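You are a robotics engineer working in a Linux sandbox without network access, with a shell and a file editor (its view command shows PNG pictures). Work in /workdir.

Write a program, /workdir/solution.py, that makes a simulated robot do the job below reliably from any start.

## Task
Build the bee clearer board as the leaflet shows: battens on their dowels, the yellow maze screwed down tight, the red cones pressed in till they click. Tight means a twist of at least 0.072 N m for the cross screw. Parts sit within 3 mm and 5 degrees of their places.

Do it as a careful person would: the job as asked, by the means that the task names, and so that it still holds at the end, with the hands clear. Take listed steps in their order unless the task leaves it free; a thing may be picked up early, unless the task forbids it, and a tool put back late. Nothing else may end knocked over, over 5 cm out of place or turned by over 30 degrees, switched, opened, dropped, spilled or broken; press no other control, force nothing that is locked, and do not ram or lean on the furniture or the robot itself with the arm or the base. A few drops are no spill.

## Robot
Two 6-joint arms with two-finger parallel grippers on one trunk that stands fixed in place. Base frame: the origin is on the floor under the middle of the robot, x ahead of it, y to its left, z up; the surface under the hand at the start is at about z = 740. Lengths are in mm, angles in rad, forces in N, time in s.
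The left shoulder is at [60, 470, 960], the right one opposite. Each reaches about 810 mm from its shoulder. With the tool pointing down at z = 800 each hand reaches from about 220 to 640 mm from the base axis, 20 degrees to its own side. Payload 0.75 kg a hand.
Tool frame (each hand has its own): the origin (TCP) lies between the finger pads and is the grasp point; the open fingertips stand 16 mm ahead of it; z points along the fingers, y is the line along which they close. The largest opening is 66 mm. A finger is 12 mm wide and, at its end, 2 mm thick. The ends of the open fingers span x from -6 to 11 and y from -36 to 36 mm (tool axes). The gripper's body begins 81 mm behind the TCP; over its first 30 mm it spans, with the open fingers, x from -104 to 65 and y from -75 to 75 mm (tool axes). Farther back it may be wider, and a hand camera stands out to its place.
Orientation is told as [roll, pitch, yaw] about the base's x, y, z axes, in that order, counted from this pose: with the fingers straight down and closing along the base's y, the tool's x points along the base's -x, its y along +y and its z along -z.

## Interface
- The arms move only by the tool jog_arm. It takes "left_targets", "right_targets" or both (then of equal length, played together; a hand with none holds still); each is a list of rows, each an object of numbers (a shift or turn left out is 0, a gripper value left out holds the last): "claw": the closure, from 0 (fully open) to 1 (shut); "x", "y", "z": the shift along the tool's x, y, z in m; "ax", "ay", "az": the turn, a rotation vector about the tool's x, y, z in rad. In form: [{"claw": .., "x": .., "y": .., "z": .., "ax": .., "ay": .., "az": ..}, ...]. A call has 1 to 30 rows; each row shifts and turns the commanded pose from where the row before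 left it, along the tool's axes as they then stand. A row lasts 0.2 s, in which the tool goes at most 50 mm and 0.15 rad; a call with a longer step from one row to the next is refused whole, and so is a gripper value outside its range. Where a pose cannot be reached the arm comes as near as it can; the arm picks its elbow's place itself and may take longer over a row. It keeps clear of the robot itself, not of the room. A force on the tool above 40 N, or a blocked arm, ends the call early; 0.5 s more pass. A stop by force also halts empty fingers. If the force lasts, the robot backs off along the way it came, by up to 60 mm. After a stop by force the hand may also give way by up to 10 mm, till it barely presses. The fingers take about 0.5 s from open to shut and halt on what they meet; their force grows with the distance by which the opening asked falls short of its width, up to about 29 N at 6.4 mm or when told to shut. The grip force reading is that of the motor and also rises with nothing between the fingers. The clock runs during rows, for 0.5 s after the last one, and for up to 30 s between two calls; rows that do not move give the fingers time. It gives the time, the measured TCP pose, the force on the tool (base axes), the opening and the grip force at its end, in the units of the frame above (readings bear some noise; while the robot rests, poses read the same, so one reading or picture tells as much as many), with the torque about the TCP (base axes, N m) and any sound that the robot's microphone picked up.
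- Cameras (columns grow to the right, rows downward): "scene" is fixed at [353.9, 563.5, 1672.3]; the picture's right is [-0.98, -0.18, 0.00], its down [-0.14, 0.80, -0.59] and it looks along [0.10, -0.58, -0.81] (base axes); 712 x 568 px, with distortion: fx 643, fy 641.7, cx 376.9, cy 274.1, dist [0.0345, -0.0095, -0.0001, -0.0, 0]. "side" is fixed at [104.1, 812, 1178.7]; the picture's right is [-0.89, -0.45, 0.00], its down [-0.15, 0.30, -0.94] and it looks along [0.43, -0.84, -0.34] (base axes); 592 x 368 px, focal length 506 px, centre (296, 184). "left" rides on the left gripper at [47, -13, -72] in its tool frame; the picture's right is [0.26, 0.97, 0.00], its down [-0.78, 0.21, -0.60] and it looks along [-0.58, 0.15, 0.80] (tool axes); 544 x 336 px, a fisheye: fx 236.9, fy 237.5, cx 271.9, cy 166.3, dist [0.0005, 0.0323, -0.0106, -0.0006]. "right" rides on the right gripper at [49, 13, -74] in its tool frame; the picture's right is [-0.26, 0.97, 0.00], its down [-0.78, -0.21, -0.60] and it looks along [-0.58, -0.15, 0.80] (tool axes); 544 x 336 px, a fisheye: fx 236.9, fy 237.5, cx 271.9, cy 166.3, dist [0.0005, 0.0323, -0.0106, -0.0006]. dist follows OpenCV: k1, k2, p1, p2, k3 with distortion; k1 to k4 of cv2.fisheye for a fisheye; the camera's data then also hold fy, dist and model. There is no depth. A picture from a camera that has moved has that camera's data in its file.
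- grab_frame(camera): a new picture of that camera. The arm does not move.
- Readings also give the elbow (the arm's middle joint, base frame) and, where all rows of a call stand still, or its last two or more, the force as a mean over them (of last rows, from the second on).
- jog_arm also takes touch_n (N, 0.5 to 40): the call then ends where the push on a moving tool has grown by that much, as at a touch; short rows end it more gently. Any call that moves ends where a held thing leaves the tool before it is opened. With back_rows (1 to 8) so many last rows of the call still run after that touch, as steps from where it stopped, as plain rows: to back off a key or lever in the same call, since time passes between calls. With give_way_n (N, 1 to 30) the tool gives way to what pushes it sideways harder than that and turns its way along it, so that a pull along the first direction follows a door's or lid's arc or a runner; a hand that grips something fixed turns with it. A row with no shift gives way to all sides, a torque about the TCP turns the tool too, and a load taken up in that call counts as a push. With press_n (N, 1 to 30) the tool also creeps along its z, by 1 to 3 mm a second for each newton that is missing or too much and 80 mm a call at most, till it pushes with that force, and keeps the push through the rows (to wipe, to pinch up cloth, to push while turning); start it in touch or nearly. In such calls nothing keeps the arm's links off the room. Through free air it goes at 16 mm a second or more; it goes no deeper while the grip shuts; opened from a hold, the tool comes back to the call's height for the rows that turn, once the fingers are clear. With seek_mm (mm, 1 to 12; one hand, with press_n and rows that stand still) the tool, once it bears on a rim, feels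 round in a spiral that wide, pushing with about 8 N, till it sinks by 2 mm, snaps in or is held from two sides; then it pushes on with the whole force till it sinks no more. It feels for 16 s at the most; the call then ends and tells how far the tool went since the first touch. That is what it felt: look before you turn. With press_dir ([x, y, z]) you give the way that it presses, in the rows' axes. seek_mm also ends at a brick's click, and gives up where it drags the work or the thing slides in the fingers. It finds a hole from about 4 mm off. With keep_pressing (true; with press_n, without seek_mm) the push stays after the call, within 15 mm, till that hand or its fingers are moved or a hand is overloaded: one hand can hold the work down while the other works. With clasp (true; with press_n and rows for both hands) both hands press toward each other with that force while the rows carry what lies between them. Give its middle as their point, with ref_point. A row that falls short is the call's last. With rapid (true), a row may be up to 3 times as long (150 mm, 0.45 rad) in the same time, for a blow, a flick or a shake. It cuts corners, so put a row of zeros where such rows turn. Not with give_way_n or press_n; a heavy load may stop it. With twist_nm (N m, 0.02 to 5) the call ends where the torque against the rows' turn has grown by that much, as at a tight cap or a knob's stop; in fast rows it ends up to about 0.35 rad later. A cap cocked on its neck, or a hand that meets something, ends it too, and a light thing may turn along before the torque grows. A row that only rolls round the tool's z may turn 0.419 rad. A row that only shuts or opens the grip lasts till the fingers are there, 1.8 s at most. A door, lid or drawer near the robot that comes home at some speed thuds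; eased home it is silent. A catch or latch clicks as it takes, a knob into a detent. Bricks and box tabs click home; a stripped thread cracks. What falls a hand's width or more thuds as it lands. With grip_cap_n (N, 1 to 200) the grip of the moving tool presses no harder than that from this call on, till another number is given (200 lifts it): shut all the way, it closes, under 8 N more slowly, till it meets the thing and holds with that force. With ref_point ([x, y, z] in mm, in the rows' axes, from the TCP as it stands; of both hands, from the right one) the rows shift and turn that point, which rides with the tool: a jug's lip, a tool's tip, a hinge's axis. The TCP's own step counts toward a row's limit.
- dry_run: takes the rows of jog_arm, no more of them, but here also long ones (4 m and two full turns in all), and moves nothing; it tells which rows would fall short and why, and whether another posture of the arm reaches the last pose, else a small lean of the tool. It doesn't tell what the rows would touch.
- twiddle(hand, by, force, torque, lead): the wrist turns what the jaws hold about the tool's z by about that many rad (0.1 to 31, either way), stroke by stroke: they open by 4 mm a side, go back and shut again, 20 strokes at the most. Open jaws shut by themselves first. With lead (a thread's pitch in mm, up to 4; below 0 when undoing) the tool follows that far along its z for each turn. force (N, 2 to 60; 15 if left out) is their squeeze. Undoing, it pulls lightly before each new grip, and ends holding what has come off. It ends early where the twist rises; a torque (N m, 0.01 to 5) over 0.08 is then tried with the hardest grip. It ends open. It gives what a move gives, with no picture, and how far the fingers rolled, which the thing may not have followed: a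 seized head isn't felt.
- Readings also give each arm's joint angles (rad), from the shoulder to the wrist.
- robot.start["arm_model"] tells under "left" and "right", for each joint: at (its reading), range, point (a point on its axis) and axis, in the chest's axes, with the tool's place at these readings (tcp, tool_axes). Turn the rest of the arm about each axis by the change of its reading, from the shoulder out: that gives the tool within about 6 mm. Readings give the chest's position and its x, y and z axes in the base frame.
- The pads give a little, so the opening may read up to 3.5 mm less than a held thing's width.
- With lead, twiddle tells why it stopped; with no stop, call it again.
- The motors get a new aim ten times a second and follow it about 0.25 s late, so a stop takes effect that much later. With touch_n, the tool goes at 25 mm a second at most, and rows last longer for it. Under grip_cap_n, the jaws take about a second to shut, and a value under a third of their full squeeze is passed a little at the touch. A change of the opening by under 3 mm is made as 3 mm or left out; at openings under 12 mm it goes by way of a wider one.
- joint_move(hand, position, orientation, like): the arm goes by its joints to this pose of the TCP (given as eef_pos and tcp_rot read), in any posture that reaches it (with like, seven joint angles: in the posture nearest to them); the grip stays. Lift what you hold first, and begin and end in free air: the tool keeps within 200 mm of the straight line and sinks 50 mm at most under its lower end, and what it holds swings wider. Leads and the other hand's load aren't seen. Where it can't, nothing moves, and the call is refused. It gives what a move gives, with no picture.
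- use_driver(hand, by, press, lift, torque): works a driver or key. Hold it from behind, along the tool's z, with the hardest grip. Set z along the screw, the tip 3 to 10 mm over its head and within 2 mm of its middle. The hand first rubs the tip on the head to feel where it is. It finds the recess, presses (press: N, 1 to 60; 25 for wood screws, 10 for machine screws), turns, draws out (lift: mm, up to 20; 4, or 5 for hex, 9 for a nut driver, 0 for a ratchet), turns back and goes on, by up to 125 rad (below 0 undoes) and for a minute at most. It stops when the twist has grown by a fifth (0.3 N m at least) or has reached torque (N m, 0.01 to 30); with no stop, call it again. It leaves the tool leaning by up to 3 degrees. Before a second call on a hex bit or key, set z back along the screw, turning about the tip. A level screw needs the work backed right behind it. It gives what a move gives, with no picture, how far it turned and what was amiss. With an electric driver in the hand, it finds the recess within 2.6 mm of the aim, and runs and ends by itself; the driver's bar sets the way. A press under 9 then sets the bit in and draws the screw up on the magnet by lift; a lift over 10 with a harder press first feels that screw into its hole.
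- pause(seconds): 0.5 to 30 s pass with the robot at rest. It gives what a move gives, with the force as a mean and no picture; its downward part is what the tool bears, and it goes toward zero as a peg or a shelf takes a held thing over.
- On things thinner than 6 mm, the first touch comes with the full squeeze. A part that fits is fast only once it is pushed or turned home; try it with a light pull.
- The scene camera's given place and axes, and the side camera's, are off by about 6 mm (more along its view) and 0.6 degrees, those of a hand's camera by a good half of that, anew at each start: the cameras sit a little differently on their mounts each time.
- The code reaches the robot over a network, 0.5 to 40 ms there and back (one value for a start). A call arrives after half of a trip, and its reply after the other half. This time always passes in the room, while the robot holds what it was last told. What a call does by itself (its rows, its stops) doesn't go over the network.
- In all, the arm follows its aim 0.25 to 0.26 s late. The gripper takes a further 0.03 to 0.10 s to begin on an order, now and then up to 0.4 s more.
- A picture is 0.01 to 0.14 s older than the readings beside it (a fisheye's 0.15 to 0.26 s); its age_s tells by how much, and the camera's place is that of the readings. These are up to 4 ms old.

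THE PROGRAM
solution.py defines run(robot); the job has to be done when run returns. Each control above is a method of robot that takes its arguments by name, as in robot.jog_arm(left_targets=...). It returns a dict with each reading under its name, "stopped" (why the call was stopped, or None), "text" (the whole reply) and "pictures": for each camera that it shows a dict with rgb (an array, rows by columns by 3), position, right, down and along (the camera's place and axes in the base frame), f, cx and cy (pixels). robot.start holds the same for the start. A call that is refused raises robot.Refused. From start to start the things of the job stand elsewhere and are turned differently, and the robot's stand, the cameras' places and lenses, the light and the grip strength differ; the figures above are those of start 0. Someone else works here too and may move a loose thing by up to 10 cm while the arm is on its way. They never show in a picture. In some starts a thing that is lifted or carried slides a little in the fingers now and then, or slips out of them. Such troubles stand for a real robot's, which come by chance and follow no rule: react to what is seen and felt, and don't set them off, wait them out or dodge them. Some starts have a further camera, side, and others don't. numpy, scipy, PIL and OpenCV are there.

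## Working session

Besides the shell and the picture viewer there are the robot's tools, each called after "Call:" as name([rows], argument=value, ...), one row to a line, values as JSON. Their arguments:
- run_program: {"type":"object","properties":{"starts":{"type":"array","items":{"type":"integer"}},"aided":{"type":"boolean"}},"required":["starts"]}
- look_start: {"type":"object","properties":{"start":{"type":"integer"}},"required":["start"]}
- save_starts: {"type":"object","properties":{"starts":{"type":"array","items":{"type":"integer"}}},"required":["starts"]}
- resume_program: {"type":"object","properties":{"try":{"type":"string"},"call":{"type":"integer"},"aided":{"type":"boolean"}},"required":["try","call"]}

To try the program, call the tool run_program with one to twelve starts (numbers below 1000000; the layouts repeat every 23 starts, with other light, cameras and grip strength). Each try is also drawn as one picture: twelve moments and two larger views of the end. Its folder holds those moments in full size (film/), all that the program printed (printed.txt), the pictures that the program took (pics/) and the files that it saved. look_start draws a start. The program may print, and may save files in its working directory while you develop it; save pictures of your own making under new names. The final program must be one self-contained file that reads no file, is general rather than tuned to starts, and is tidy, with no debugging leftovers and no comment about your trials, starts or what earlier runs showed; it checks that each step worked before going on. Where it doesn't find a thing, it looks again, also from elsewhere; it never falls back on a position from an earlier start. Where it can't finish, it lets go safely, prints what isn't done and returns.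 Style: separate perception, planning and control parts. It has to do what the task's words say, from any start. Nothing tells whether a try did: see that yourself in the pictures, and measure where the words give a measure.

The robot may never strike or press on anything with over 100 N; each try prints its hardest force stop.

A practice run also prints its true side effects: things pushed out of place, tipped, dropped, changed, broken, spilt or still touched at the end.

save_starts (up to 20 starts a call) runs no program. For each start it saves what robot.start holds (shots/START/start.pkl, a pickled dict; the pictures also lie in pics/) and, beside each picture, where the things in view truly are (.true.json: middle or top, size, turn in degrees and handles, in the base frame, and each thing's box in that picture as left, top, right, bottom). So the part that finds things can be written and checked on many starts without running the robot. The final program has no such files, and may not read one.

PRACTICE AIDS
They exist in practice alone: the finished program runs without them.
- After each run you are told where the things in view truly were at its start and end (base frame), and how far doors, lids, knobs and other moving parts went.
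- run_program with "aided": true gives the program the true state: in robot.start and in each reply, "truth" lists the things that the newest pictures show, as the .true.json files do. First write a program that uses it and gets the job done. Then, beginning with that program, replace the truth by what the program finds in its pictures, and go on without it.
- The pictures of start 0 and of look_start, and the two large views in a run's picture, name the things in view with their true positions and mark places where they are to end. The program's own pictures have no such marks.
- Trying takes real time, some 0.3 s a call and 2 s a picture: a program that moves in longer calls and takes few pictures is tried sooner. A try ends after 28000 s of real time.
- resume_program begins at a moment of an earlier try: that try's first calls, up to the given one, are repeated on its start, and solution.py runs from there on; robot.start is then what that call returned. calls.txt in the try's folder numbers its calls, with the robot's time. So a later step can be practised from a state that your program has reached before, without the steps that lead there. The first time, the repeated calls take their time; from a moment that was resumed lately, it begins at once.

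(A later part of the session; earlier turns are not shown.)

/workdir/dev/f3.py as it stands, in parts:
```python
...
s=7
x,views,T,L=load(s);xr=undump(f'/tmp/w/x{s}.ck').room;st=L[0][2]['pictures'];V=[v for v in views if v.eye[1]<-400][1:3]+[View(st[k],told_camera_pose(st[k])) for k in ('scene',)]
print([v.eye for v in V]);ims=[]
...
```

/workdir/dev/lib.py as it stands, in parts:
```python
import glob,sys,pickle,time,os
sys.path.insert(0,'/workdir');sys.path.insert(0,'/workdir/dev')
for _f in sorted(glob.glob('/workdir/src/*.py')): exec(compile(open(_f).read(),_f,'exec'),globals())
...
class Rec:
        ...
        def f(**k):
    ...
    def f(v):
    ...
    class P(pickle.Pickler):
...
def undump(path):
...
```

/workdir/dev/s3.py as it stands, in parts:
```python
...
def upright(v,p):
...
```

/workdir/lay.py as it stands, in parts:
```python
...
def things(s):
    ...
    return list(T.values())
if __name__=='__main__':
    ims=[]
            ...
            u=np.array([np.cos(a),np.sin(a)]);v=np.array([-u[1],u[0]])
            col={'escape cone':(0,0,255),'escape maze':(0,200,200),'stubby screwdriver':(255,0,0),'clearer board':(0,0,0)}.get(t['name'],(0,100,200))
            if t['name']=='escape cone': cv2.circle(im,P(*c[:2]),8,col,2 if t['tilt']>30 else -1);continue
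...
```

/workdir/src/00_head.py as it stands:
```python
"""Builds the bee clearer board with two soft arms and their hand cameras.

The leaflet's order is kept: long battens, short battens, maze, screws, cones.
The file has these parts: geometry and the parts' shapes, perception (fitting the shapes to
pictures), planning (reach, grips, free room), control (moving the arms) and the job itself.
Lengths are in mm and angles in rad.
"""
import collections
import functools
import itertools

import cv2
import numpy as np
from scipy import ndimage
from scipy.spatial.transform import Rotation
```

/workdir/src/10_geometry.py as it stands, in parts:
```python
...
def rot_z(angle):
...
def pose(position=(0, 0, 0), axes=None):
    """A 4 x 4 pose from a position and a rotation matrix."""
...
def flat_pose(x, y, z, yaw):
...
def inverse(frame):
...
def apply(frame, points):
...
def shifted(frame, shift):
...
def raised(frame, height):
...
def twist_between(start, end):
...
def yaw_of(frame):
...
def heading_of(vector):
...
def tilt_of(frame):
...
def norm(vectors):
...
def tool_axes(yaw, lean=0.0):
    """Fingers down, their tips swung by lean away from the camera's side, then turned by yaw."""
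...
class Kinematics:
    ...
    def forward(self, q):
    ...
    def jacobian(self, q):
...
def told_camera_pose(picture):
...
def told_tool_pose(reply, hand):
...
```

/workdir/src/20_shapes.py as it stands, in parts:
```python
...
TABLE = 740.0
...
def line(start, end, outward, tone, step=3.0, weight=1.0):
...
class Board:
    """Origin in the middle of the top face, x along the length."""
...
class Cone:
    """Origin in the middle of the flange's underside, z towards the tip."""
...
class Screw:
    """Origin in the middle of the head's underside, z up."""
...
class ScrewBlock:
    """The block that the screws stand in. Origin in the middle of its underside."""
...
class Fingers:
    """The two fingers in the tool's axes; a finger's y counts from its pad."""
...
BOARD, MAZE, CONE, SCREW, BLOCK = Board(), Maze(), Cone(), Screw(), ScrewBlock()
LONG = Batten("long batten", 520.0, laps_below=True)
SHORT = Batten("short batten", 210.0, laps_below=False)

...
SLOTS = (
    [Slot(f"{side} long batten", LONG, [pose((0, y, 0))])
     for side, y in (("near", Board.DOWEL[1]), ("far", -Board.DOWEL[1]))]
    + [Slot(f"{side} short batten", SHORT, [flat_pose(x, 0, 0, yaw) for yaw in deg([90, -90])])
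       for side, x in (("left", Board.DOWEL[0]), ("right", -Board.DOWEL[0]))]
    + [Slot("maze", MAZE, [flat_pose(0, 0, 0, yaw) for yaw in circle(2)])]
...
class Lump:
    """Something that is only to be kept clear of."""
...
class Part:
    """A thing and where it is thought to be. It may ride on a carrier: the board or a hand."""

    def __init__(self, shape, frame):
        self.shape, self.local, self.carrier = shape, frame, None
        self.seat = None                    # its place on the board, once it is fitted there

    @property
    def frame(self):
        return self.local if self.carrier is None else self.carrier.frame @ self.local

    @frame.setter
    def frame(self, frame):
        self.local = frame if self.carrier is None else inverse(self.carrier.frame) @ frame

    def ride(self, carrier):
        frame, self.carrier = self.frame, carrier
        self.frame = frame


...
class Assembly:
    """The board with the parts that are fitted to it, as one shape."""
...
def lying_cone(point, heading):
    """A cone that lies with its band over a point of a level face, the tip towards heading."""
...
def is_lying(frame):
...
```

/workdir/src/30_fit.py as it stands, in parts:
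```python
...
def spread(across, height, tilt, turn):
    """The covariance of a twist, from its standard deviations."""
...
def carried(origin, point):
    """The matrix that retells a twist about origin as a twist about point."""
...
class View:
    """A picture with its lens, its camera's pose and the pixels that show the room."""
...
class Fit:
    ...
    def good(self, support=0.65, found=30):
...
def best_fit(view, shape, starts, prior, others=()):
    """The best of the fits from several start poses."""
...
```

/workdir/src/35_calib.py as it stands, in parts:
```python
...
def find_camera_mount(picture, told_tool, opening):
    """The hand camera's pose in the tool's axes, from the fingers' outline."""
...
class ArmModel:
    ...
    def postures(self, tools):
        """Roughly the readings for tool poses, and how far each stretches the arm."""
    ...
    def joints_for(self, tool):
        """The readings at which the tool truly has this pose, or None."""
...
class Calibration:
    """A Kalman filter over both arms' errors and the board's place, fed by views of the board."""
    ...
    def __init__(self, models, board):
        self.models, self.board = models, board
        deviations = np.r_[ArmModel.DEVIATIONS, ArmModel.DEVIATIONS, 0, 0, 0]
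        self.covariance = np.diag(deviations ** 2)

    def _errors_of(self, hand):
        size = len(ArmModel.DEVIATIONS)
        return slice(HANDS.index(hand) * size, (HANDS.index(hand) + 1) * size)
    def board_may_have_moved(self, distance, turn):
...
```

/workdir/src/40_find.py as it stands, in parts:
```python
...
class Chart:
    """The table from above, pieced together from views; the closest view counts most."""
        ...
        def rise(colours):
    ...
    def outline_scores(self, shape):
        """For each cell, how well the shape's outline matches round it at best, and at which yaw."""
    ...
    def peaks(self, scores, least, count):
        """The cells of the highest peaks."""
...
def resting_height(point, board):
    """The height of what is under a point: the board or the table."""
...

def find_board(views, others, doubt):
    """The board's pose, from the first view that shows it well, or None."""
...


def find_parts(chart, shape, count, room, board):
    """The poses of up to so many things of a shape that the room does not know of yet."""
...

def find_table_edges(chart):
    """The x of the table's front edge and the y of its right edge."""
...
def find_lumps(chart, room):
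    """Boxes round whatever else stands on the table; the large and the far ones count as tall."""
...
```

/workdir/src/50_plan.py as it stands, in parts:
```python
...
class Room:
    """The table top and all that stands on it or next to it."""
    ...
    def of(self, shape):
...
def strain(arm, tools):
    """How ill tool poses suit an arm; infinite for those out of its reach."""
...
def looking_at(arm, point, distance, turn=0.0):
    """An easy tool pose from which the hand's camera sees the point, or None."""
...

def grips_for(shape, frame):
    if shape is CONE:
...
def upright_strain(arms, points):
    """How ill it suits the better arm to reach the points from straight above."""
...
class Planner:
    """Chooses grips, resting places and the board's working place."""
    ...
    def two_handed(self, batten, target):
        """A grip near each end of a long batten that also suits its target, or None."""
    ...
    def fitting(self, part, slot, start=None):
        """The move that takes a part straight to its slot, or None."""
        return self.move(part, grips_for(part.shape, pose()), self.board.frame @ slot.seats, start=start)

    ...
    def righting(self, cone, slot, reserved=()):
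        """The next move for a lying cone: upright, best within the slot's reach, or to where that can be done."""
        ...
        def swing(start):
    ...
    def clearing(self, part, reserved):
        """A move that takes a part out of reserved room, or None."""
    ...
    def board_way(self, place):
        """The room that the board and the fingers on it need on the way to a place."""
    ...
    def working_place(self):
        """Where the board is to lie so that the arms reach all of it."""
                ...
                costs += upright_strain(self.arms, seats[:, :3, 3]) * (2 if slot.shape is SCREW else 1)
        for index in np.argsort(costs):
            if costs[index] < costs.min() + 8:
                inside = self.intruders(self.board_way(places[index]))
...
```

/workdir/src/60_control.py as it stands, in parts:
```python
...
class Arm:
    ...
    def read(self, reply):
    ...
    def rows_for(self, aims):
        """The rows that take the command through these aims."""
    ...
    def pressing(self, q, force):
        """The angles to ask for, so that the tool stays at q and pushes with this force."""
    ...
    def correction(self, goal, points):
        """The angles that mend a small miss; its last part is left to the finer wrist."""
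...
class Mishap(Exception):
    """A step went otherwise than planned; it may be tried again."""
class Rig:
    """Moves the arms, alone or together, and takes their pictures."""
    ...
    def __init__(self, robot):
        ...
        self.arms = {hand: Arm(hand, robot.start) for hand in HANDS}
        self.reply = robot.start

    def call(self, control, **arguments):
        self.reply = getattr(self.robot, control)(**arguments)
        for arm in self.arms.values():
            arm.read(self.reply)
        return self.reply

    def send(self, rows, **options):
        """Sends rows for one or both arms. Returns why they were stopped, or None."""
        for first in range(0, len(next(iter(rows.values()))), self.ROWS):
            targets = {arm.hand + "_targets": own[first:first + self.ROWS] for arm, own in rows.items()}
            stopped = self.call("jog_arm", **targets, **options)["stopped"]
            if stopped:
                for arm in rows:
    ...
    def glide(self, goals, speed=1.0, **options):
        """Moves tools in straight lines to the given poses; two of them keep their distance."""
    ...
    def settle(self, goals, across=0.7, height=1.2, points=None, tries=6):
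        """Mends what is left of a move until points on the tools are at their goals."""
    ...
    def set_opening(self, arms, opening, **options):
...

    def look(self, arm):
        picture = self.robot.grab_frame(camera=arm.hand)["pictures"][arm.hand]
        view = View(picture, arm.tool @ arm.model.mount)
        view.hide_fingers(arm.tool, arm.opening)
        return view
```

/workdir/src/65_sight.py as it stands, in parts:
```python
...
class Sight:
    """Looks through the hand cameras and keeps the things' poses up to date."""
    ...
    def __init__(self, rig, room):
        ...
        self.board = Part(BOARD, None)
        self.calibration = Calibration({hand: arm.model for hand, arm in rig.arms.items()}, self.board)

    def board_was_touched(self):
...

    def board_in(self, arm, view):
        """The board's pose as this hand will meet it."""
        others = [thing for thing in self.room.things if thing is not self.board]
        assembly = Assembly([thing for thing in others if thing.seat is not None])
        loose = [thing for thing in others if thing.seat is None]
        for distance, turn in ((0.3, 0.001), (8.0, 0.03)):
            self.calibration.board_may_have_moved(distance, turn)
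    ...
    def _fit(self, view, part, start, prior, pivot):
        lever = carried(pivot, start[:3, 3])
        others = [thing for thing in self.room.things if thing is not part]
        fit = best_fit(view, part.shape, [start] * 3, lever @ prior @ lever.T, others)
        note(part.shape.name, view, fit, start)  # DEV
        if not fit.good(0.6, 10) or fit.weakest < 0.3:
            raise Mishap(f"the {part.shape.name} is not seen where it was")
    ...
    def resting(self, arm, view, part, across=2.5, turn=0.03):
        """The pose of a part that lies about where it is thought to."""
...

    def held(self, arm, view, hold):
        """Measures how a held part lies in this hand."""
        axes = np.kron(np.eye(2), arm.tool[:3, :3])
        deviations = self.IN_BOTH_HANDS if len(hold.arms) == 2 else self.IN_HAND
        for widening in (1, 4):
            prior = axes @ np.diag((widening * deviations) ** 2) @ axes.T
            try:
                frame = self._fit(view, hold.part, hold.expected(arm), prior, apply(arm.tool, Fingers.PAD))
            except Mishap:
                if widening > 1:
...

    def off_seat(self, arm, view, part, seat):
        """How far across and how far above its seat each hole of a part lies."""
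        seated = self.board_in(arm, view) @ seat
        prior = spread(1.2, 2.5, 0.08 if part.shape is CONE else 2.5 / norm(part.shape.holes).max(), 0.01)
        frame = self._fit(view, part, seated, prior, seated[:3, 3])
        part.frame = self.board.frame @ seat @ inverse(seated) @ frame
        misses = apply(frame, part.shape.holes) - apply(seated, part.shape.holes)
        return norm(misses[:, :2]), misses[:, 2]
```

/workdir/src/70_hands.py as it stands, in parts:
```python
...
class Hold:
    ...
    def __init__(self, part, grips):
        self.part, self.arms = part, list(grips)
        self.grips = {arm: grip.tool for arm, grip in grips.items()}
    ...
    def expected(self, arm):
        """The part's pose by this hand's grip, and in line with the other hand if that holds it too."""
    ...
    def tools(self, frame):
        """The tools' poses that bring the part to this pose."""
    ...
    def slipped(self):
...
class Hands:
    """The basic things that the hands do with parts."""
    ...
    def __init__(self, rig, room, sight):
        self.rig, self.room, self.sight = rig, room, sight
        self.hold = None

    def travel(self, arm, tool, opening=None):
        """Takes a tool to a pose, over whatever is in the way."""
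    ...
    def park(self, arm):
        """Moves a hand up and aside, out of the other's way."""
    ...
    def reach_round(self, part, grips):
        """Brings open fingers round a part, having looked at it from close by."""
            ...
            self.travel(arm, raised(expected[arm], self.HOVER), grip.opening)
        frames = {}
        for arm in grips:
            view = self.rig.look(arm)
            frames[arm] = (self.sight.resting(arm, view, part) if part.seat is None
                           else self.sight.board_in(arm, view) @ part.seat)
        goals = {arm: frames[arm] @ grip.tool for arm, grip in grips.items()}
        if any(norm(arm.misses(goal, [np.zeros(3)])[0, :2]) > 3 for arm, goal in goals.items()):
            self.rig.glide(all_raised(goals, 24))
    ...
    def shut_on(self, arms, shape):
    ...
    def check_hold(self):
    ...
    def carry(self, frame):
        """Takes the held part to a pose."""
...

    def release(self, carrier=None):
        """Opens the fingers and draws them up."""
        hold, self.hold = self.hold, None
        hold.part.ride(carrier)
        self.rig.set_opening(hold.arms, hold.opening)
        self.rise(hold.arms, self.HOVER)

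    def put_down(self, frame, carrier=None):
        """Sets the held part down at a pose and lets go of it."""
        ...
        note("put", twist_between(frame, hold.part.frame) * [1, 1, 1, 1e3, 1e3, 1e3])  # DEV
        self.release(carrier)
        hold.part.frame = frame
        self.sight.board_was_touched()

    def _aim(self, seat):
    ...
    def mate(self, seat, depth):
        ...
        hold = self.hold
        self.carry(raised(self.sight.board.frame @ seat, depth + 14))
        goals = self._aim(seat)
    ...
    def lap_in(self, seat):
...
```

```bash
cd /workdir; python - <<'E'
s=open('src/50_plan.py').read()
a=s.index('        for index in np.argsort(costs):\n            if costs[index] < costs.min() + 8')
s=s[:a]+'''        least, best = np.inf, self.board.frame
        for index in np.argsort(costs):
            if costs[index] >= least:
                break
            inside = [thing.shape for thing in self.intruders(self.board_way(places[index]))]
            cost = costs[index] + sum(1.5 if shape in (SHORT, MAZE, CONE) else 50 for shape in inside
                                      if shape is not LONG)
            if cost < least:
                least, best = cost, places[index]
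        note("place", best[:2, 3], least)  # DEV
        return best
'''
open('src/50_plan.py','w').write(s)

s=open('src/40_find.py').read()
a=s.index('def find_board');b=s.index('def find_parts')
s=s[:a]+'''def find_board(view, shape, doubt, last):
    """The board's pose from a view whose camera is known only within doubt, or None."""
    chart = Chart([view], 5.0)
    scores, yaws = chart.outline_scores(BOARD)
    guesses = [(pose(chart.points[cell], rot_z(yaws[cell])), spread(6, 1, 0.002, 0.03))
               for cell in chart.peaks(scores, 0.1, 4)]
    for start, prior in guesses + [(last, spread(40, 1, 0.002, 0.12))] * (last is not None):
        lever = carried(view.eye, start[:3, 3])
        fit = best_fit(view, shape, [start] * 4, prior + lever @ doubt @ lever.T)
        note("find board", view, fit, start)  # DEV
        if fit.good(0.55, 60) and fit.weakest > 0.35:
            sight = fit.frame[:3, 3] - view.eye
            middle = view.eye + sight * (TABLE + Board.THICK - view.eye[2]) / sight[2]
            return pose(middle, rot_z(yaw_of(fit.frame) % np.pi))
    return None


'''+s[b:]
open('src/40_find.py','w').write(s)

s=open('src/60_control.py').read()
s=s.replace('''        self.reply = getattr(self.robot, control)(**arguments)
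        for arm in self.arms.values():
            arm.read(self.reply)
        return self.reply
''','''        try:
            self.reply = getattr(self.robot, control)(**arguments)
        except self.robot.Refused as refusal:
            for arm in self.arms.values():
                arm.aim = arm.q + arm.lag
            raise Mishap(f"a move was refused: {refusal}") from refusal
        for arm in self.arms.values():
            arm.read(self.reply)
        self.heard += " ".join(re.findall("heard: .*", self.reply["text"]))
        return self.reply
''')
s=s.replace("        self.reply = robot.start\n","        self.reply, self.heard = robot.start, \"\"\n")
s=s.replace('''    def look(self, arm):
        picture = self.robot.grab_frame(camera=arm.hand)["pictures"][arm.hand]
        view = View(picture, arm.tool @ arm.model.mount)
''','''    def picture(self, camera):
        return self.robot.grab_frame(camera=camera)["pictures"][camera]

    def look(self, arm):
        view = View(self.picture(arm.hand), arm.tool @ arm.model.mount)
''')
open('src/60_control.py','w').write(s)
s=open('src/00_head.py').read()
s=s.replace("import itertools\n","import itertools\nimport re\n").replace("import collections\n","import collections\nimport contextlib\n")
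open('src/00_head.py','w').write(s)

s=open('src/65_sight.py').read()
s=s.replace('''    def board_in(self, arm, view):
        """The board's pose as this hand will meet it."""
        others = [thing for thing in self.room.things if thing is not self.board]
        assembly = Assembly([thing for thing in others if thing.seat is not None])
        loose = [thing for thing in others if thing.seat is None]
''','''    @property
    def assembly(self):
        return Assembly([thing for thing in self.room.things if thing.seat is not None])

    def _in_the_way(self, part):
        """The things that may hide a part; an obstacle's box is too rough for that."""
        return [thing for thing in self.room.things if thing is not part and not isinstance(thing.shape, Lump)]

    def board_in(self, arm, view):
        """The board's pose as this hand will meet it."""
        assembly, loose = self.assembly, [thing for thing in self._in_the_way(self.board) if thing.seat is None]
''')
s=s.replace('''        others = [thing for thing in self.room.things if thing is not part]
        fit = best_fit(view, part.shape, [start] * 3, lever @ prior @ lever.T, others)
''','''        fit = best_fit(view, part.shape, [start] * 3, lever @ prior @ lever.T, self._in_the_way(part))
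''')
s=s.replace("if not fit.good(0.6, 10) or fit.weakest < 0.3:","if not fit.good(0.5 if part.shape in (CONE, SCREW) else 0.6, 5 if part.shape is SCREW else 10) or fit.weakest < 0.25:")
s=s.replace('''    def held(self, arm, view, hold):
        """Measures how a held part lies in this hand."""
        axes = np.kron(np.eye(2), arm.tool[:3, :3])
        deviations = self.IN_BOTH_HANDS if len(hold.arms) == 2 else self.IN_HAND
        for widening in (1, 4):
            prior = axes @ np.diag((widening * deviations) ** 2) @ axes.T
            try:
                frame = self._fit(view, hold.part, hold.expected(arm), prior, apply(arm.tool, Fingers.PAD))
''','''    def locate(self, arm, view, part):
        """The pose of a part that is to be gripped, as this hand will meet it."""
        if part.seat is not None:
            return self.board_in(arm, view) @ part.local
        if part.carrier is not None and part.carrier.shape is BLOCK:
            return self.resting(arm, view, part.carrier) @ part.local
        try:
            return self.resting(arm, view, part)
        except Mishap:
            return self.resting(arm, view, part, 7, 0.08)

    def held(self, arm, view, hold):
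        """Measures how a held part lies in this hand."""
        axes = np.kron(np.eye(2), arm.tool[:3, :3])
        deviations = self.IN_BOTH_HANDS if len(hold.arms) == 2 else self.IN_HAND
        prior, pivot = axes @ np.diag(deviations ** 2) @ axes.T, apply(arm.tool, Fingers.PAD)
        if hold.part.shape is SCREW:
            prior, pivot = spread(0.7, 0.3, 0.04, 0.001), hold.part.frame[:3, 3]
        for widening in (1, 4):
            try:
                frame = self._fit(view, hold.part, hold.expected(arm), widening ** 2 * prior, pivot)
''')
a=s.index('    def off_seat')
s=s[:a]+'''    def off_seat(self, arm, view, part, seat):
        """How far across and how far above its seat each hole of a part lies."""
        seated = self.board_in(arm, view) @ seat
        prior = spread(1.2, 2.5, 0.08 if part.shape is CONE else 2.5 / norm(part.shape.holes).max(), 0.01)
        frame = self._fit(view, part, seated, prior, seated[:3, 3])
        misses = apply(frame, part.shape.holes) - apply(seated, part.shape.holes)
        return norm(misses[:, :2]), misses[:, 2]

    def screw_seat(self, arm, view, seat):
        """Where a screw's seat on the maze is, as this hand will meet it."""
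        (maze,) = self.room.of(MAZE)
        self.board_was_touched()
        with contextlib.suppress(Mishap):
            self.board_in(arm, view)
        return self.resting(arm, view, maze, 1.5, 0.01) @ inverse(maze.local) @ seat

    def standing_proud(self, view, screw, seated, expected):
        """How far a screw's head stands above its seat."""
        start = raised(seated, expected)
        frame = self._fit(view, screw, start, spread(0.25, 1.2, 0.015, 0.001), start[:3, 3])
        return frame[2, 3] - seated[2, 3]
'''
open('src/65_sight.py','w').write(s)

s=open('src/70_hands.py').read()
s=s.replace("self.part, self.arms = part, list(grips)","self.part, self.arms, self.origin = part, list(grips), part.frame")
s=s.replace('''        frames = {}
        for arm in grips:
            view = self.rig.look(arm)
            frames[arm] = (self.sight.resting(arm, view, part) if part.seat is None
                           else self.sight.board_in(arm, view) @ part.seat)
        goals = {arm: frames[arm] @ grip.tool for arm, grip in grips.items()}
''','''        goals = {arm: self.sight.locate(arm, self.rig.look(arm), part) @ grip.tool for arm, grip in grips.items()}
''')
s=s.replace('''    def release(self, carrier=None):
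        """Opens the fingers and draws them up."""
        hold, self.hold = self.hold, None
        hold.part.ride(carrier)
''','''    def release(self):
        """Opens the fingers and draws them up."""
        hold, self.hold = self.hold, None
        hold.part.ride(self.board if resting_height(hold.part.frame[:3, 3], self.board) > TABLE else None)
''')
s=s.replace("def put_down(self, frame, carrier=None):","def put_down(self, frame):").replace('''        self.release(carrier)
        hold.part.frame = frame
        self.sight.board_was_touched()
''','''        self.release()
        hold.part.frame = at_rest(hold.part.shape, frame)
        self.sight.board_was_touched()

    def let_go(self):
        """Frees the hands after a mishap; a part that is still held is put back."""
        hold = self.hold
        with contextlib.suppress(Mishap):
            if hold is not None and not hold.slipped():
                self.rig.glide({arm: raised(arm.tool, 25) for arm in hold.arms})
                self.put_down(hold.origin)
        with contextlib.suppress(Mishap):
            if self.hold is not None and len(hold.slipped()) < len(hold.arms):
                height = resting_height(hold.part.frame[:3, 3], self.board) + 26
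                self.rig.glide({arm: raised(arm.tool, min(height - arm.tool[2, 3], 0))
                                for arm in hold.arms if arm not in hold.slipped()}, 0.3, free=False)
        if self.hold is not None:
            self.hold = None
            hold.part.ride(None)
        for arm in self.rig.arms.values():
            self.rig.set_opening([arm], min(arm.opening + 14, Fingers.WIDEST))
            if arm.tool[2, 3] < TABLE + 80:
                with contextlib.suppress(Mishap):
                    self.rise([arm], 45)
        self.sight.board_was_touched()

    def pull_board(self, batten, grips, place):
        """Slides the board to a place by a batten that sits on its dowels."""
        self.reach_round(batten, grips)
        self.shut_on(grips, LONG)
        shift = place @ inverse(self.board.frame)
        self.rig.glide({arm: shift @ arm.tool for arm in grips}, 0.3, free=False)
        self.board.frame = place
        self.sight.calibration.board_may_have_moved(4, 0.015)
        self.rig.set_opening(grips, min(grip.opening for grip in grips.values()))
        self.rise(grips, self.HOVER)
        for arm in grips:
            self.sight.board_in(arm, self.rig.look(arm))

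    def press_in(self, arm):
        """Presses on what is held, harder step by step. Tells whether it clicked."""
        start, self.rig.heard = arm.q, ""
        with contextlib.suppress(Mishap):
            for force in (10, 17, 22, 26, 30, 34, 38):
                self.rig.swing({arm: arm.pressing(start, -force * EZ)}, free=False)
                note("press", force, arm.tool[:3, 3], arm.force, self.rig.heard)  # DEV
                if self.rig.heard:
                    break
        self.rig.swing({arm: arm.q}, free=False)
        return bool(re.search("snap|click", self.rig.heard))
''')
s=s.replace("self.rig, self.room, self.sight = rig, room, sight\n","self.rig, self.room, self.sight, self.board = rig, room, sight, sight.board\n").replace("self.sight.board.frame","self.board.frame")
s=s.replace("self.rig.glide(hold.tools(self.board.frame @ seat @ aside)) if attempt else None\n","if attempt:\n                self.rig.glide(hold.tools(self.board.frame @ seat @ aside))\n")
open('src/70_hands.py','w').write(s)

s=open('src/50_plan.py').read()
s=s.replace('''def grips_for(shape''','''def at_rest(shape, frame):
    """The pose that a part comes to rest in; a teetering cone falls upright."""
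    if shape is not CONE or is_lying(frame):
        return frame
    rim = apply(frame, -Cone.COLLAR * EZ)
    return pose(rim + (Cone.COLLAR - 12.4 * np.sin(tilt_of(frame))) * EZ)


def grips_for(shape''')
open('src/50_plan.py','w').write(s)
E
cat > src/75_screws.py <<'E'


# ======================================================================================
# Control: setting and tightening screws
# ======================================================================================

class Screwing:
    """Sets screws into the maze and turns them home between the fingertips."""

    STANDING = 5.0                          # how proud a head stands when the thread first bears
    LONG_STROKE, SHORT_STROKE, LAST_STROKE, ROW_ROLL = 5.0, 2.4, 1.2, 0.4
    SEATING_TWIST = 0.04

    def __init__(self, hands):
        self.hands, self.rig, self.sight = hands, hands.rig, hands.sight

    def insert(self, seat):
        """Lets the held screw down into its hole and leaves it standing there."""
        hold, (arm,) = self.hands.hold, self.hands.hold.arms
        seated = self.hands.board.frame @ seat
        aside = 28 * np.sign(seat[0, 3]) * self.hands.board.frame[:3, 0]

        def tip_at(offset):
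            return hold.tools(shifted(seated, offset + Screw.LENGTH * EZ))

        self.hands.carry(shifted(seated, aside + (Screw.LENGTH + 16) * EZ))
        for attempt in range(24):
            if attempt % 3 == 0:
                # The steel shows best against the bare board.
                self.rig.glide(tip_at(aside + 6 * EZ))
                view = self.rig.look(arm)
                seated = self.sight.screw_seat(arm, view, seat)
                self.sight.held(arm, view, hold)
                self.rig.glide(tip_at(6 * EZ))
            if self._peck(arm, seated, tip_at) < -1.8:
                for depth in (6, 9):
                    self.rig.glide(tip_at(-depth * EZ), free=False)
                    note("down", self._tip(seated), arm.force)  # DEV
                self.hands.check_hold()
                if self._tip(seated)[2] < -5:
                    note("in", self.rig.look(arm))  # DEV
                    self.hands.release()
                    hold.part.seat, hold.part.local = seat, raised(seat, self.STANDING)
                    return
            self.hands.rise([arm], 5 - self._tip(seated)[2])
            self.hands.check_hold()
        raise Mishap("the screw does not go into its hole")

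    def _tip(self, seated):
        return apply(self.hands.hold.part.frame, SCREW.holes[0]) - seated[:3, 3]

    def _peck(self, arm, seated, tip_at):
        """Dips the tip towards the hole by the shoulder alone, which keeps its line. Gives its height."""
        points = [apply(self.hands.hold.part.local, SCREW.holes[0])]
        shoulder = carried(arm.tool[:3, 3], seated[:3, 3])[:3] @ arm.kinematics.jacobian(arm.q)[:, 1]
        way = shoulder / shoulder[2]
        self.rig.glide(tip_at(2.5 * way))
        for _ in range(10):
            tip = self._tip(seated)
            if norm(tip - tip[2] * way) < 0.4 and 1 < tip[2] < 4.5:
                break
            self.rig.swing({arm: arm.correction(tip_at(np.clip(tip[2], 1.5, 4) * way)[arm], points)})
        tip = self._tip(seated)
        self.rig.swing({arm: arm.q - np.eye(6)[1] * (tip[2] + 3) / shoulder[2]}, free=False)
        note("peck", tip - tip[2] * way, self._tip(seated))  # DEV
        return self._tip(seated)[2]

    def drive(self, screw):
        """Turns a standing screw down till it bears, and then tight."""
        arm = min(self.rig.arms.values(), key=lambda arm: upright_strain([arm], [screw.frame[:3, 3]])[0])
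        seated, proud = self.hands.board.frame @ screw.seat, screw.local[2, 3] - screw.seat[2, 3]
        heading = heading_of(seated[:3, 3] - arm.shoulder)

        def over(height, stroke, aside=0.0):
            """The tool's pose before a stroke, with the head that far along the pads."""
            axes = tool_axes(heading + stroke / 2)
            return pose(seated[:3, 3] + (Fingers.TIP + height) * EZ - aside * axes[:, 0], axes)

        def look(stroke):
            nonlocal seated, proud
            self.rig.glide({arm: raised(arm.tool, seated[2, 3] + Fingers.TIP + 15 - arm.tool[2, 3])}, opening=32)
            self.rig.swing({arm: arm.joints_for(over(15, stroke))})
            view = self.rig.look(arm)
            seated = self.sight.screw_seat(arm, view, screw.seat)
            proud = self.sight.standing_proud(view, screw, seated, max(proud, 0))
            screw.local = raised(screw.seat, proud)
            note("proud", proud)  # DEV
            self.rig.glide({arm: over(max(proud, 0) + 3, stroke)}, opening=18)

        self.hands.make_room_for([arm])
        self.hands.travel(arm, over(30, self.LONG_STROKE), 32)
        for count in range(18):
            stroke = self.LONG_STROKE if proud > 0.9 else self.SHORT_STROKE
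            if count % 3 == 0:
                look(stroke)
            bears = self._stroke(arm, over(max(proud - 1, 0.5), stroke), stroke, twist_nm=self.SEATING_TWIST)
            proud -= stroke / (2 * np.pi) * Screw.PITCH
            if bears and proud < 1.2 or proud < -0.6:
                break
        # The pads hold more twist in a quick stroke than in a slow one.
        for count in range(8):
            if count % 2 == 0:
                look(self.LAST_STROKE)
            self._stroke(arm, over(0.5, self.LAST_STROKE, 2.0), self.LAST_STROKE, 2.0)
        look(0)
        self.hands.rise([arm], self.hands.HOVER)
        if proud > 1:
            raise Mishap("the screw does not come down")

    def _stroke(self, arm, start, angle, aside=0.0, **options):
        """Grips the head, turns it and opens again. Tells whether the twist ended the stroke."""
        turn_back = arm.joints_for(start)[5] - arm.q[5]
        if abs(turn_back) > 0.3:
            self._roll(arm, turn_back, 0.0)
        self.rig.glide({arm: start}, free=False)
        self.rig.settle({arm: start}, 0.7, 0.7, tries=3)
        miss = twist_between(arm.tool, start)[:3]  # DEV
        self.hands.shut_on([arm], SCREW)
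        roll = arm.q[5]  # DEV
        stopped = self._roll(arm, angle, aside, **options)
        note("stroke", miss, arm.q[5] - roll, arm.opening, stopped or "")  # DEV
        self.rig.set_opening([arm], 18)
        return stopped is not None and "left the tool" not in stopped

    def _roll(self, arm, angle, aside, **options):
        """Rolls the tool quickly round a line that runs so far aside of its own axis."""
        pivot = arm.kinematics.forward(arm.aim) @ pose(aside * EX)
        angles = np.linspace(0, angle, int(np.ceil(abs(angle) / self.ROW_ROLL - 1e-6)) + 1)[1:]
        aims = [arm.kinematics.postures(pivot @ pose(axes=rot_z(a)) @ pose(-aside * EX))[0] for a in angles]
        return self.rig.send({arm: arm.rows_for(aims)}, **options)
E
cat > src/80_survey.py <<'E'


# ======================================================================================
# Control: looking over the table
# ======================================================================================

class Survey:
    """Finds the board and everything round it, and calibrates the arms on the way."""

    # Stations: a point of the board as it first lay (x mirrored for the right arm), distance and turn.
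    CLOSE = [(230, 20, 330, 0), (150, 0, 290, 0), (120, 30, 190, 0), (200, -20, 200, -0.7), (240, 70, 220, 1.2)]
    WIDE = [(170, 150, 250, 0.4), (370, 130, 270, 0), (370, -90, 270, 0)]

    def __init__(self, hands):
        self.hands, self.rig, self.room, self.sight = hands, hands.rig, hands.room, hands.sight
        self.board, self.first_place, self.calibrated = hands.board, None, False

    def look_round(self):
        """Brings the room up to date. Looks again from elsewhere while a part is missing."""
        for arm in self.rig.arms.values():
            if arm.model.mount is None:
                self._find_mount(arm)
            self.hands.park(arm)
        if not self.calibrated:
            self.sight.forget()
            self._find_board()
            self.first_place = self.board.frame
        for shift in ((0, 0), (-50, -50), (50, 40)):
            chart = Chart([view for arm in self.rig.arms.values() for view in self._views(arm, shift)])
            if not self.calibrated:
                self.room.front, self.room.right = find_table_edges(chart)
                self.calibrated = True
            if self._take_stock(chart):
                break

    def _find_mount(self, arm):
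        def mount():
            picture = self.rig.picture(arm.hand)
            return find_camera_mount(picture, told_tool_pose(self.rig.reply, arm.hand), arm.opening)

        found = [mount()]
        self.hands.park(arm)
        found.append(mount())
        note("mount", [(m[:3, 3], fit.support) for m, fit in found])  # DEV
        arm.model.mount = max(found, key=lambda pair: pair[1].support)[0]

    def _distant_views(self):
        """Views of the whole table with their cameras' doubt: the fixed cameras first, then the hands."""
        for camera in self.rig.robot.start["pictures"]:
            if camera not in HANDS:
                picture = self.rig.picture(camera)
                yield View(picture, told_camera_pose(picture)), spread(6, 8, 0.011, 0.011)
        for arm, x in itertools.product(self.rig.arms.values(), (520, 440)):
            tool = looking_at(arm, np.array([x, 0.3 * arm.shoulder[1] - 60, TABLE]), 340)
            if tool is not None:
                self.hands.travel(arm, tool, Fingers.WIDEST)
                view = self.rig.look(arm)
                self.hands.park(arm)
                yield view, spread(8, 8, 0.05, 0.05)

    def _find_board(self):
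        for view, doubt in self._distant_views():
            frame = find_board(view, self.sight.assembly, doubt, self.board.local)
            if frame is not None:
                self.board.frame = frame
                self.sight.calibration.board_may_have_moved(15, 0.02)
                if self.board not in self.room.things:
                    self.room.things.append(self.board)
                return
        raise Mishap("the board is not to be seen")

    def _view(self, arm, point, distance, turn):
        """Looks at a point. Gives the view, the joint angles and whether the board was seen, or None."""
        tool = looking_at(arm, point, distance, turn)
        if tool is None or arm.model.joints_for(tool) is None:
            return None
        self.hands.travel(arm, tool, Fingers.WIDEST)
        view = self.rig.look(arm)
        try:
            self.sight.board_in(arm, view)
        except Mishap:
            return view, arm.q, False
        return view, arm.q, True

    def _views(self, arm, shift):
        """One arm's views from its stations."""
        side = np.sign(arm.shoulder[1])
        stations = [(self.board.frame, self.CLOSE[:1] if self.calibrated else self.CLOSE),
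                    (self.first_place, self.CLOSE[1:2] * self.calibrated + self.WIDE)]
        shots = [self._view(arm, apply(frame, (side * (x + shift[0]), y + shift[1], 0)), distance, turn)
                 for frame, own in stations for x, y, distance, turn in own]
        shots = [shot for shot in shots if shot is not None]
        self.hands.park(arm)
        if sum(seen for _, _, seen in shots) < (1 if self.calibrated else 4):
            self._find_board()
            raise Mishap(f"the {arm.hand} hand did not see the board")
        for view, q, _ in shots:
            view.camera = arm.model.tool(q) @ arm.model.mount
        return [view for view, _, _ in shots]

    def _take_stock(self, chart):
        """Finds all that is not fixed anew. Tells whether all parts are there."""
        room, complete = self.room, True
        blocks = room.of(BLOCK)
        room.things[:] = [thing for thing in room.things if thing.seat is not None
                          or thing in [self.board] + blocks or thing.carrier in blocks]
        for shape in (LONG, SHORT, MAZE, CONE, BLOCK):
            wanted = max(sum(slot.shape is shape for slot in SLOTS), 1) - len(room.of(shape))
            frames = find_parts(chart, shape, wanted, room, self.board) if wanted else []
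            complete &= len(frames) == wanted
            for part in [Part(shape, frame) for frame in frames]:
                room.things.append(part)
                if resting_height(part.frame[:3, 3], self.board) > TABLE:
                    part.ride(self.board)
                for at in ScrewBlock.SCREWS if shape is BLOCK else ():
                    room.things.append(Part(SCREW, pose(at), part))
        room.things += find_lumps(chart, room)
        note("stock", chart, room)  # DEV
        return complete
E
cat > src/90_job.py <<'E'


# ======================================================================================
# The job
# ======================================================================================

class Job:
    """Fills the slots in the leaflet's order, and looks round anew after each mishap."""

    MISHAPS, STEPS = 14, 120

    def __init__(self, robot):
        self.rig, self.room = Rig(robot), Room()
        self.sight = Sight(self.rig, self.room)
        self.hands = Hands(self.rig, self.room, self.sight)
        self.screwing, self.survey = Screwing(self.hands), Survey(self.hands)
        self.arms, self.board = list(self.rig.arms.values()), self.sight.board
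        self.planner = Planner(self.arms, self.room, self.board)
        self.place, self.tight, self.mishaps = None, [], 0
        self.surveyed = self.inspected = False

    def run(self):
        for _ in range(self.STEPS):
            checkpoint(self)  # DEV
            try:
                if not self.step():
                    break
            except Mishap as mishap:
                print(f"Mishap: {mishap}.")
                note("MISHAP", mishap)  # DEV
                self.mishaps, self.surveyed = self.mishaps + 1, False
                self.hands.let_go()
                if self.mishaps > self.MISHAPS:
                    break
        with contextlib.suppress(Mishap):
            self.hands.make_room_for([])
        undone = [slot.name for slot in SLOTS if not self.done(slot)]
        print("Not done: " + ", ".join(undone) + "." if undone else "The board is built.")

    def occupant(self, slot):
        return next((part for part in self.room.of(slot.shape) if part.seat is not None
                     and norm(part.seat[:3, 3] - slot.seats[0][:3, 3]) < 1), None)

    def done(self, slot):
        part = self.occupant(slot)
        return part is not None and (slot.shape is not SCREW or part in self.tight)

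    def loose(self, shape):
        return [part for part in self.room.of(shape) if part.seat is None]

    def step(self):
        """Does the next thing that is to be done. Tells whether there was one."""
        pending = [slot for slot in SLOTS if not self.done(slot)]
        if not self.surveyed:
            self.survey.look_round()
            self.surveyed = True
        elif not pending:
            if self.inspected:
                return False
            self.inspect()
        elif pending[0] is not SLOTS[0] and not self.board_is_in_place():
            self.bring_board()
        else:
            self.work_on([slot for slot in pending if slot.shape is pending[0].shape])
        return True

    def board_is_in_place(self):
        return self.place is not None and norm(self.board.frame[:3, 3] - self.place[:3, 3]) < 25

    def work_on(self, slots):
        """Takes the nearest loose part a step towards one of these alike slots."""
        shape = slots[0].shape
        empty = [slot for slot in slots if self.occupant(slot) is None][:1 if shape is LONG else None]
        if not empty:
            screw = self.occupant(slots[0])
            self.screwing.drive(screw)
            self.tight.append(screw)
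            return
        if not self.loose(shape):
            raise Mishap(f"no {shape.name} is to be found")
        part, slot = min(itertools.product(self.loose(shape), empty), key=lambda pair: norm(
            pair[0].frame[:2, 3] - (self.board.frame @ pair[1].seats[0])[:2, 3]))
        note("WORK", slot.name, part.frame[:3, 3])  # DEV
        if shape is LONG:
            self.take_long(part, self.board.frame @ slot.seats[0])
            self.fit(part, slot.seats[0])
        elif shape is CONE and is_lying(part.frame):
            self.shift(part, self.planner.righting(part, slot))
        else:
            move = self.planner.fitting(part, slot)
            relay = None
            if shape is not SCREW and (move is None or move.cost > 2 * Planner.EASY):
                relay = self.planner.relay(part, slot)
            if move is None or relay is not None and relay.cost < move.cost:
                self.shift(part, relay)
            else:
                note("fit", move.arm.hand, move.cost, np.degrees(tilt_of(DOWN @ (part.frame @ move.grip.tool)[:3, :3])))  # DEV
                seat = inverse(self.board.frame) @ move.target
                self.hands.take(part, {move.arm: move.grip})
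                self.fit(part, seat)

    def shift(self, part, move):
        """Carries out a planned move to a resting place."""
        if move is None:
            raise Mishap(f"the {part.shape.name} cannot be taken where it lies")
        note("shift", part.shape.name, move.arm.hand, move.cost, move.target[:3, 3], np.degrees(tilt_of(move.target)))  # DEV
        self.hands.take(part, {move.arm: move.grip})
        self.hands.put_down(move.target)

    def long_grips(self, batten, target):
        if batten.frame[:3, 0] @ target[:3, 0] < 0:
            batten.frame = batten.frame @ pose(axes=rot_z(np.pi))
        grips = self.planner.two_handed(batten, target)
        if grips is None:
            raise Mishap("a long batten or its place is out of reach")
        return grips

    def take_long(self, batten, target):
        self.hands.take(batten, self.long_grips(batten, target))

    def bring_board(self):
        """Takes a step towards pulling the board within reach, since its far side is not."""
        place = self.planner.working_place()
        way = self.planner.board_way(place)
        intruders = [thing for thing in self.planner.intruders(way) if thing.shape in (LONG, SHORT, MAZE, CONE)]
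        part = min(intruders, key=lambda thing: thing.shape is LONG, default=None)
        if part is None:
            batten = self.occupant(SLOTS[0])
            self.hands.pull_board(batten, self.long_grips(batten, place @ batten.seat), place)
            self.place = place
        elif part.shape is LONG:
            ride = self.board.frame @ pose((0, 45, 0))
            self.take_long(part, ride)
            self.hands.put_down(ride)
        else:
            self.shift(part, self.planner.clearing(part, way))

    def fit(self, part, seat):
        """Puts the held part onto its seat, and checks that it sits there."""
        if part.shape is SCREW:
            self.screwing.insert(seat)
            return
        if part.shape is SHORT:
            self.hands.lap_in(seat)
        else:
            self.hands.mate(seat, {LONG: Board.DOWEL_HEIGHT, MAZE: Board.PEG_HEIGHT, CONE: Cone.COLLAR}[part.shape])
        clicked = part.shape is not CONE or self.hands.press_in(self.hands.hold.arms[0])
        self.hands.release()
        if not clicked:
            raise Mishap("the cone did not click")
        part.seat = part.local = seat
        self.confirm(part)

    def confirm(self, part):
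        """Looks at a fitted part from above; one that is not on its seat counts as loose again."""
        holes = apply(part.frame, part.shape.holes)
        for point in holes if part.shape is LONG else [holes.mean(0)]:
            arm = min(self.arms, key=lambda arm: norm(arm.shoulder - point))
            if not any(self._sits(arm, part, point, turn) for turn in (0.9, -0.5, 0)):
                part.seat = None
                raise Mishap(f"a {part.shape.name} does not sit on its seat")

    def _sits(self, arm, part, point, turn):
        tool = looking_at(arm, point, 190, turn * np.sign(arm.shoulder[1]))
        if tool is None:
            return False
        self.hands.make_room_for([arm])
        self.hands.travel(arm, tool, Fingers.WIDEST)
        try:
            across, above = self.sight.off_seat(arm, self.rig.look(arm), part, part.seat)
        except Mishap:
            return False
        near = norm(apply(part.frame, part.shape.holes) - point) < 130
        note("sits", part.shape.name, across[near], above[near])  # DEV
        return across[near].max() < 3 and above[near].max() < 3.5

    def inspect(self):
        """Checks that nothing has left its seat during the later steps."""
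        parts = [self.occupant(slot) for slot in SLOTS if slot.shape is not SCREW]
        for part in sorted(parts, key=lambda part: part.frame[1, 3]):
            self.confirm(part)
        self.inspected = True


def run(robot):
    Job(robot).run()
E
python - <<'E'
s=open('/workdir/src/20_shapes.py').read()
s=s.replace('''    def __init__(self, shape, frame):
        self.shape, self.local, self.carrier = shape, frame, None''','''    def __init__(self, shape, local, carrier=None):
        self.shape, self.local, self.carrier = shape, local, carrier''')
open('/workdir/src/20_shapes.py','w').write(s)
s=open('/workdir/src/65_sight.py').read()
s=s.replace('''        self.calibration = Calibration({hand: arm.model for hand, arm in rig.arms.items()}, self.board)
''','''        self.forget()

    def forget(self):
        """Starts the calibration afresh."""
        models = {hand: arm.model for hand, arm in self.rig.arms.items()}
        self.calibration = Calibration(models, self.board)
''')
open('/workdir/src/65_sight.py','w').write(s)
s=open('/workdir/src/35_calib.py').read()
s=s.replace('''        self.covariance = np.diag(deviations ** 2)
''','''        self.covariance = np.diag(deviations ** 2)
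        for model in models.values():
            model.errors[:] = 0
''')
open('/workdir/src/35_calib.py','w').write(s)
E
cat > dev/dry.py <<'E'
"""dry run of the planner on saved rooms"""
from lib import *
import lib
from lay import things
cv2.setNumThreads(1)
class FakeRobot:
    def __init__(s,st): s.start=st
class FH:
    def __init__(s,j): s.j=j;s.hold=None
    def take(s,p,g):
        for a,gr in g.items(): a.joints_for(p.frame@gr.tool);a.joints_for(raised(p.frame@gr.tool,38))
        s.p=p;s.g=g;p.ride(None)
    def put_down(s,f):
        for a,gr in s.g.items(): a.joints_for(f@gr.tool);a.joints_for(raised(f@gr.tool,38))
        s.p.frame=at_rest(s.p.shape,f)
        if resting_height(f[:3,3],s.j.board)>TABLE: s.p.ride(s.j.board)
    def pull_board(s,b,g,place): s.j.board.frame=place
    def let_go(s): raise SystemError
    def make_room_for(s,a): pass
def fit(s,part,seat):
    for a,gr in s.hands.g.items(): a.joints_for(s.board.frame@seat@gr.tool)
    part.carrier=s.board;part.seat=part.local=seat
Job.fit=fit;Job.inspect=lambda s:setattr(s,'inspected',True);Screwing.drive=lambda s,sc:None
def room_for(s):
    j=Job(FakeRobot(start(s)));j.hands=FH(j);j.surveyed=True;r=j.room
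    if os.path.exists(f'/tmp/w/x{s}.ck'):
        x=undump(f'/tmp/w/x{s}.ck');j.board.frame=x.board.frame;r.front,r.right=x.room.front,x.room.right;r.things+=[j.board]+[t for t in x.room.things if t is not x.board]
    else:
        T={}
        for k in (s,s+23):
            if k<40:
                os.chdir('/workdir')
                for t in things(k): T[(t['name'],round(t['centre'][0]/9),round(t['centre'][1]/9))]=t
                break
        T=list(T.values());b=[t for t in T if t['name']=='clearer board'][0];bx,by=b['centre'][:2]
        j.board.frame=flat_pose(bx,by,749,deg(b['yaw'])%np.pi);r.things.append(j.board);r.front=min(t['centre'][0] for t in T if t['name']=='long batten')-32;r.right=by-470
        for t in T:
            sh={'long batten':LONG,'short batten':SHORT,'escape maze':MAZE}.get(t['name']);c=t['centre']
            if sh: r.things.append(Part(sh,flat_pose(*c[:2],740,deg(t['yaw']))))
            if t['name']=='escape cone': r.things.append(Part(CONE,lying_cone(np.array([c[0],c[1],740.]),deg(t['yaw']))))
            if 'driver' in t['name']: r.things.append(Part(Lump((-30,-19,0),(30,19,36)),flat_pose(*c[:2],740,deg(t['yaw']))))
        r.things+=[Part(BLOCK,flat_pose(bx+114,by-345,740,np.pi/2)),Part(Lump((-105,-70,0),(105,70,36)),flat_pose(bx,460,740,0)),Part(Lump((0,-210,0),(300,210,270)),flat_pose(bx+130,by,740,0))]
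    blk=r.of(BLOCK)[0];r.things+=[Part(SCREW,pose(at),blk) for at in ScrewBlock.SCREWS]
    return j
def dry(s):
    j=room_for(s);out=[]
    def note(l,*a):
        if l=='two': out.append('%s'%('None' if a[1] is None else '%.0f'%a[1]))
        if l=='place': out.append('P(%d,%d)%.0f'%(*a[0],a[1]))
        if l=='WORK' and a[0]!=note.last: out.append('|'+''.join(w[0] for w in a[0].split()));note.last=a[0]
        if l=='fit': out.append('F%s%.0f'%(a[0][0],a[1]))
        if l=='shift': out.append('%s>%s%.0f(%d,%d)%s'%(a[0][0],a[1][0],a[2],*a[3][:2],'^' if 5<a[4]<30 else ''))
    note.last=None;lib.note=note;lib.checkpoint=lambda j:None;t0=time.time()
    try:
        for k in range(60):
            if not j.step(): break
        else: out.append('LOOP')
    except Mishap as m: out.append('!! %s'%m)
    print(s,'%.0fs'%(time.time()-t0),' '.join(out)[:700],flush=True);return j
if __name__=='__main__':
    for s in (list(map(int,sys.argv[1:])) or [1,21,3,4,5,7,10,12,16,19,25,22,0,6,8,9,11,13,14,15,17,18,20]): dry(s)
E
python dev/dry.py 1 21 3
```

```text
1 21s |nlb 0 0 P(396,-116)55 s>l0(539,167) P(396,-116)53 c>l2(543,265) P(396,-116)52 30 6 P(396,-116)52 0 1 |flb 0 0 |lsb Fl0 |rsb s>l3(341,-85) Fr1 |m Fr0 |rs Fr6 |ls Fr6 |c1 c>l3(404,180) |c2 c>l1(375,184)^ |c1 Fl0 |c2 c>l0(561,265) c>l1(539,294)^ |c3 c>r1(372,-543) c>r4(375,-553)^ |c2 Fl0 |c3 Fr0 |c4 c>r5(300,-454) c>r5(394,-443)^ Fr0
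21 1s |nlb 1 0 P(447,-8)2 6 0 !! the left arm cannot reach [600. 131. 770.]
3 13s |nlb 0 0 P(393,-104)1 2 1 P(393,-104)1 0 1 |flb 0 0 |lsb Fl0 |rsb s>l3(422,-52) Fr1 |m Fr0 |rs Fr7 |ls Fr7 |c2 c>l1(471,191) c>l1(474,198)^ Fl0 |c3 c>r2(376,-466) c>r6(403,-503)^ |c4 Fr0 |c1 c>l1(377,330) c>l3(422,327)^ Fl0 |c3 c>r6(602,-431)^ !! the right arm cannot reach [ 765. -464.  760.]
```

```bash
cd /workdir; cat > dev/t20.py <<'E'
from dry import *
old=Arm.joints_for
def jf(s,tool):
    q=s.model.joints_for(tool)
    if q is None:
        q0,span=s.model.postures(tool);print(s.hand,tool[:3,3],'lean',np.degrees(tilt_of(DOWN@tool[:3,:3])),q0,span,strain(s,tool),s.model.errors[:6],s.model.errors[17:19])
        return q0
    return q
Arm.joints_for=jf
for s in (21,3): dry(s)
E
python dev/t20.py
```

```text
left [600.32 131.42 770.46] lean 29.999999999999993 [-0.41  1.2   0.61 -0.53  1.17  1.35] 593.1982586786459 4.064213752136692 [0. 0. 0. 0. 0. 0.] [0. 0.]
21 17s |nlb 1 0 P(447,-8)2 6 0 P(447,-8)2 1 0 |flb 0 0 |lsb Fl0 |rsb s>l3(404,17) Fr0 |m Fr1 |rs Fr9 |ls Fr9 |c1 c>l1(548,386) |c2 c>l3(510,396)^ Fl0 |c1 c>l3(420,414)^ Fl0 |c3 c>r1(399,-423) c>r4(402,-415)^ Fr0 |c4 c>r6(493,-452)^ Fr0
right [ 764.64 -464.14  759.73] lean 39.988512324265194 [-0.06  1.21  0.7   0.45  0.63  2.45] 586.99808903506 3.683433769240668 [0. 0. 0. 0. 0. 0.] [0. 0.]
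3 20s |nlb 0 0 P(393,-104)1 2 1 P(393,-104)1 0 1 |flb 0 0 |lsb Fl0 |rsb s>l3(422,-52) Fr1 |m Fr0 |rs Fr7 |ls Fr7 |c2 c>l1(471,191) c>l1(474,198)^ Fl0 |c3 c>r2(376,-466) c>r6(403,-503)^ |c4 Fr0 |c1 c>l1(377,330) c>l3(422,327)^ Fl0 |c3 c>r6(602,-431)^ Fr0
```

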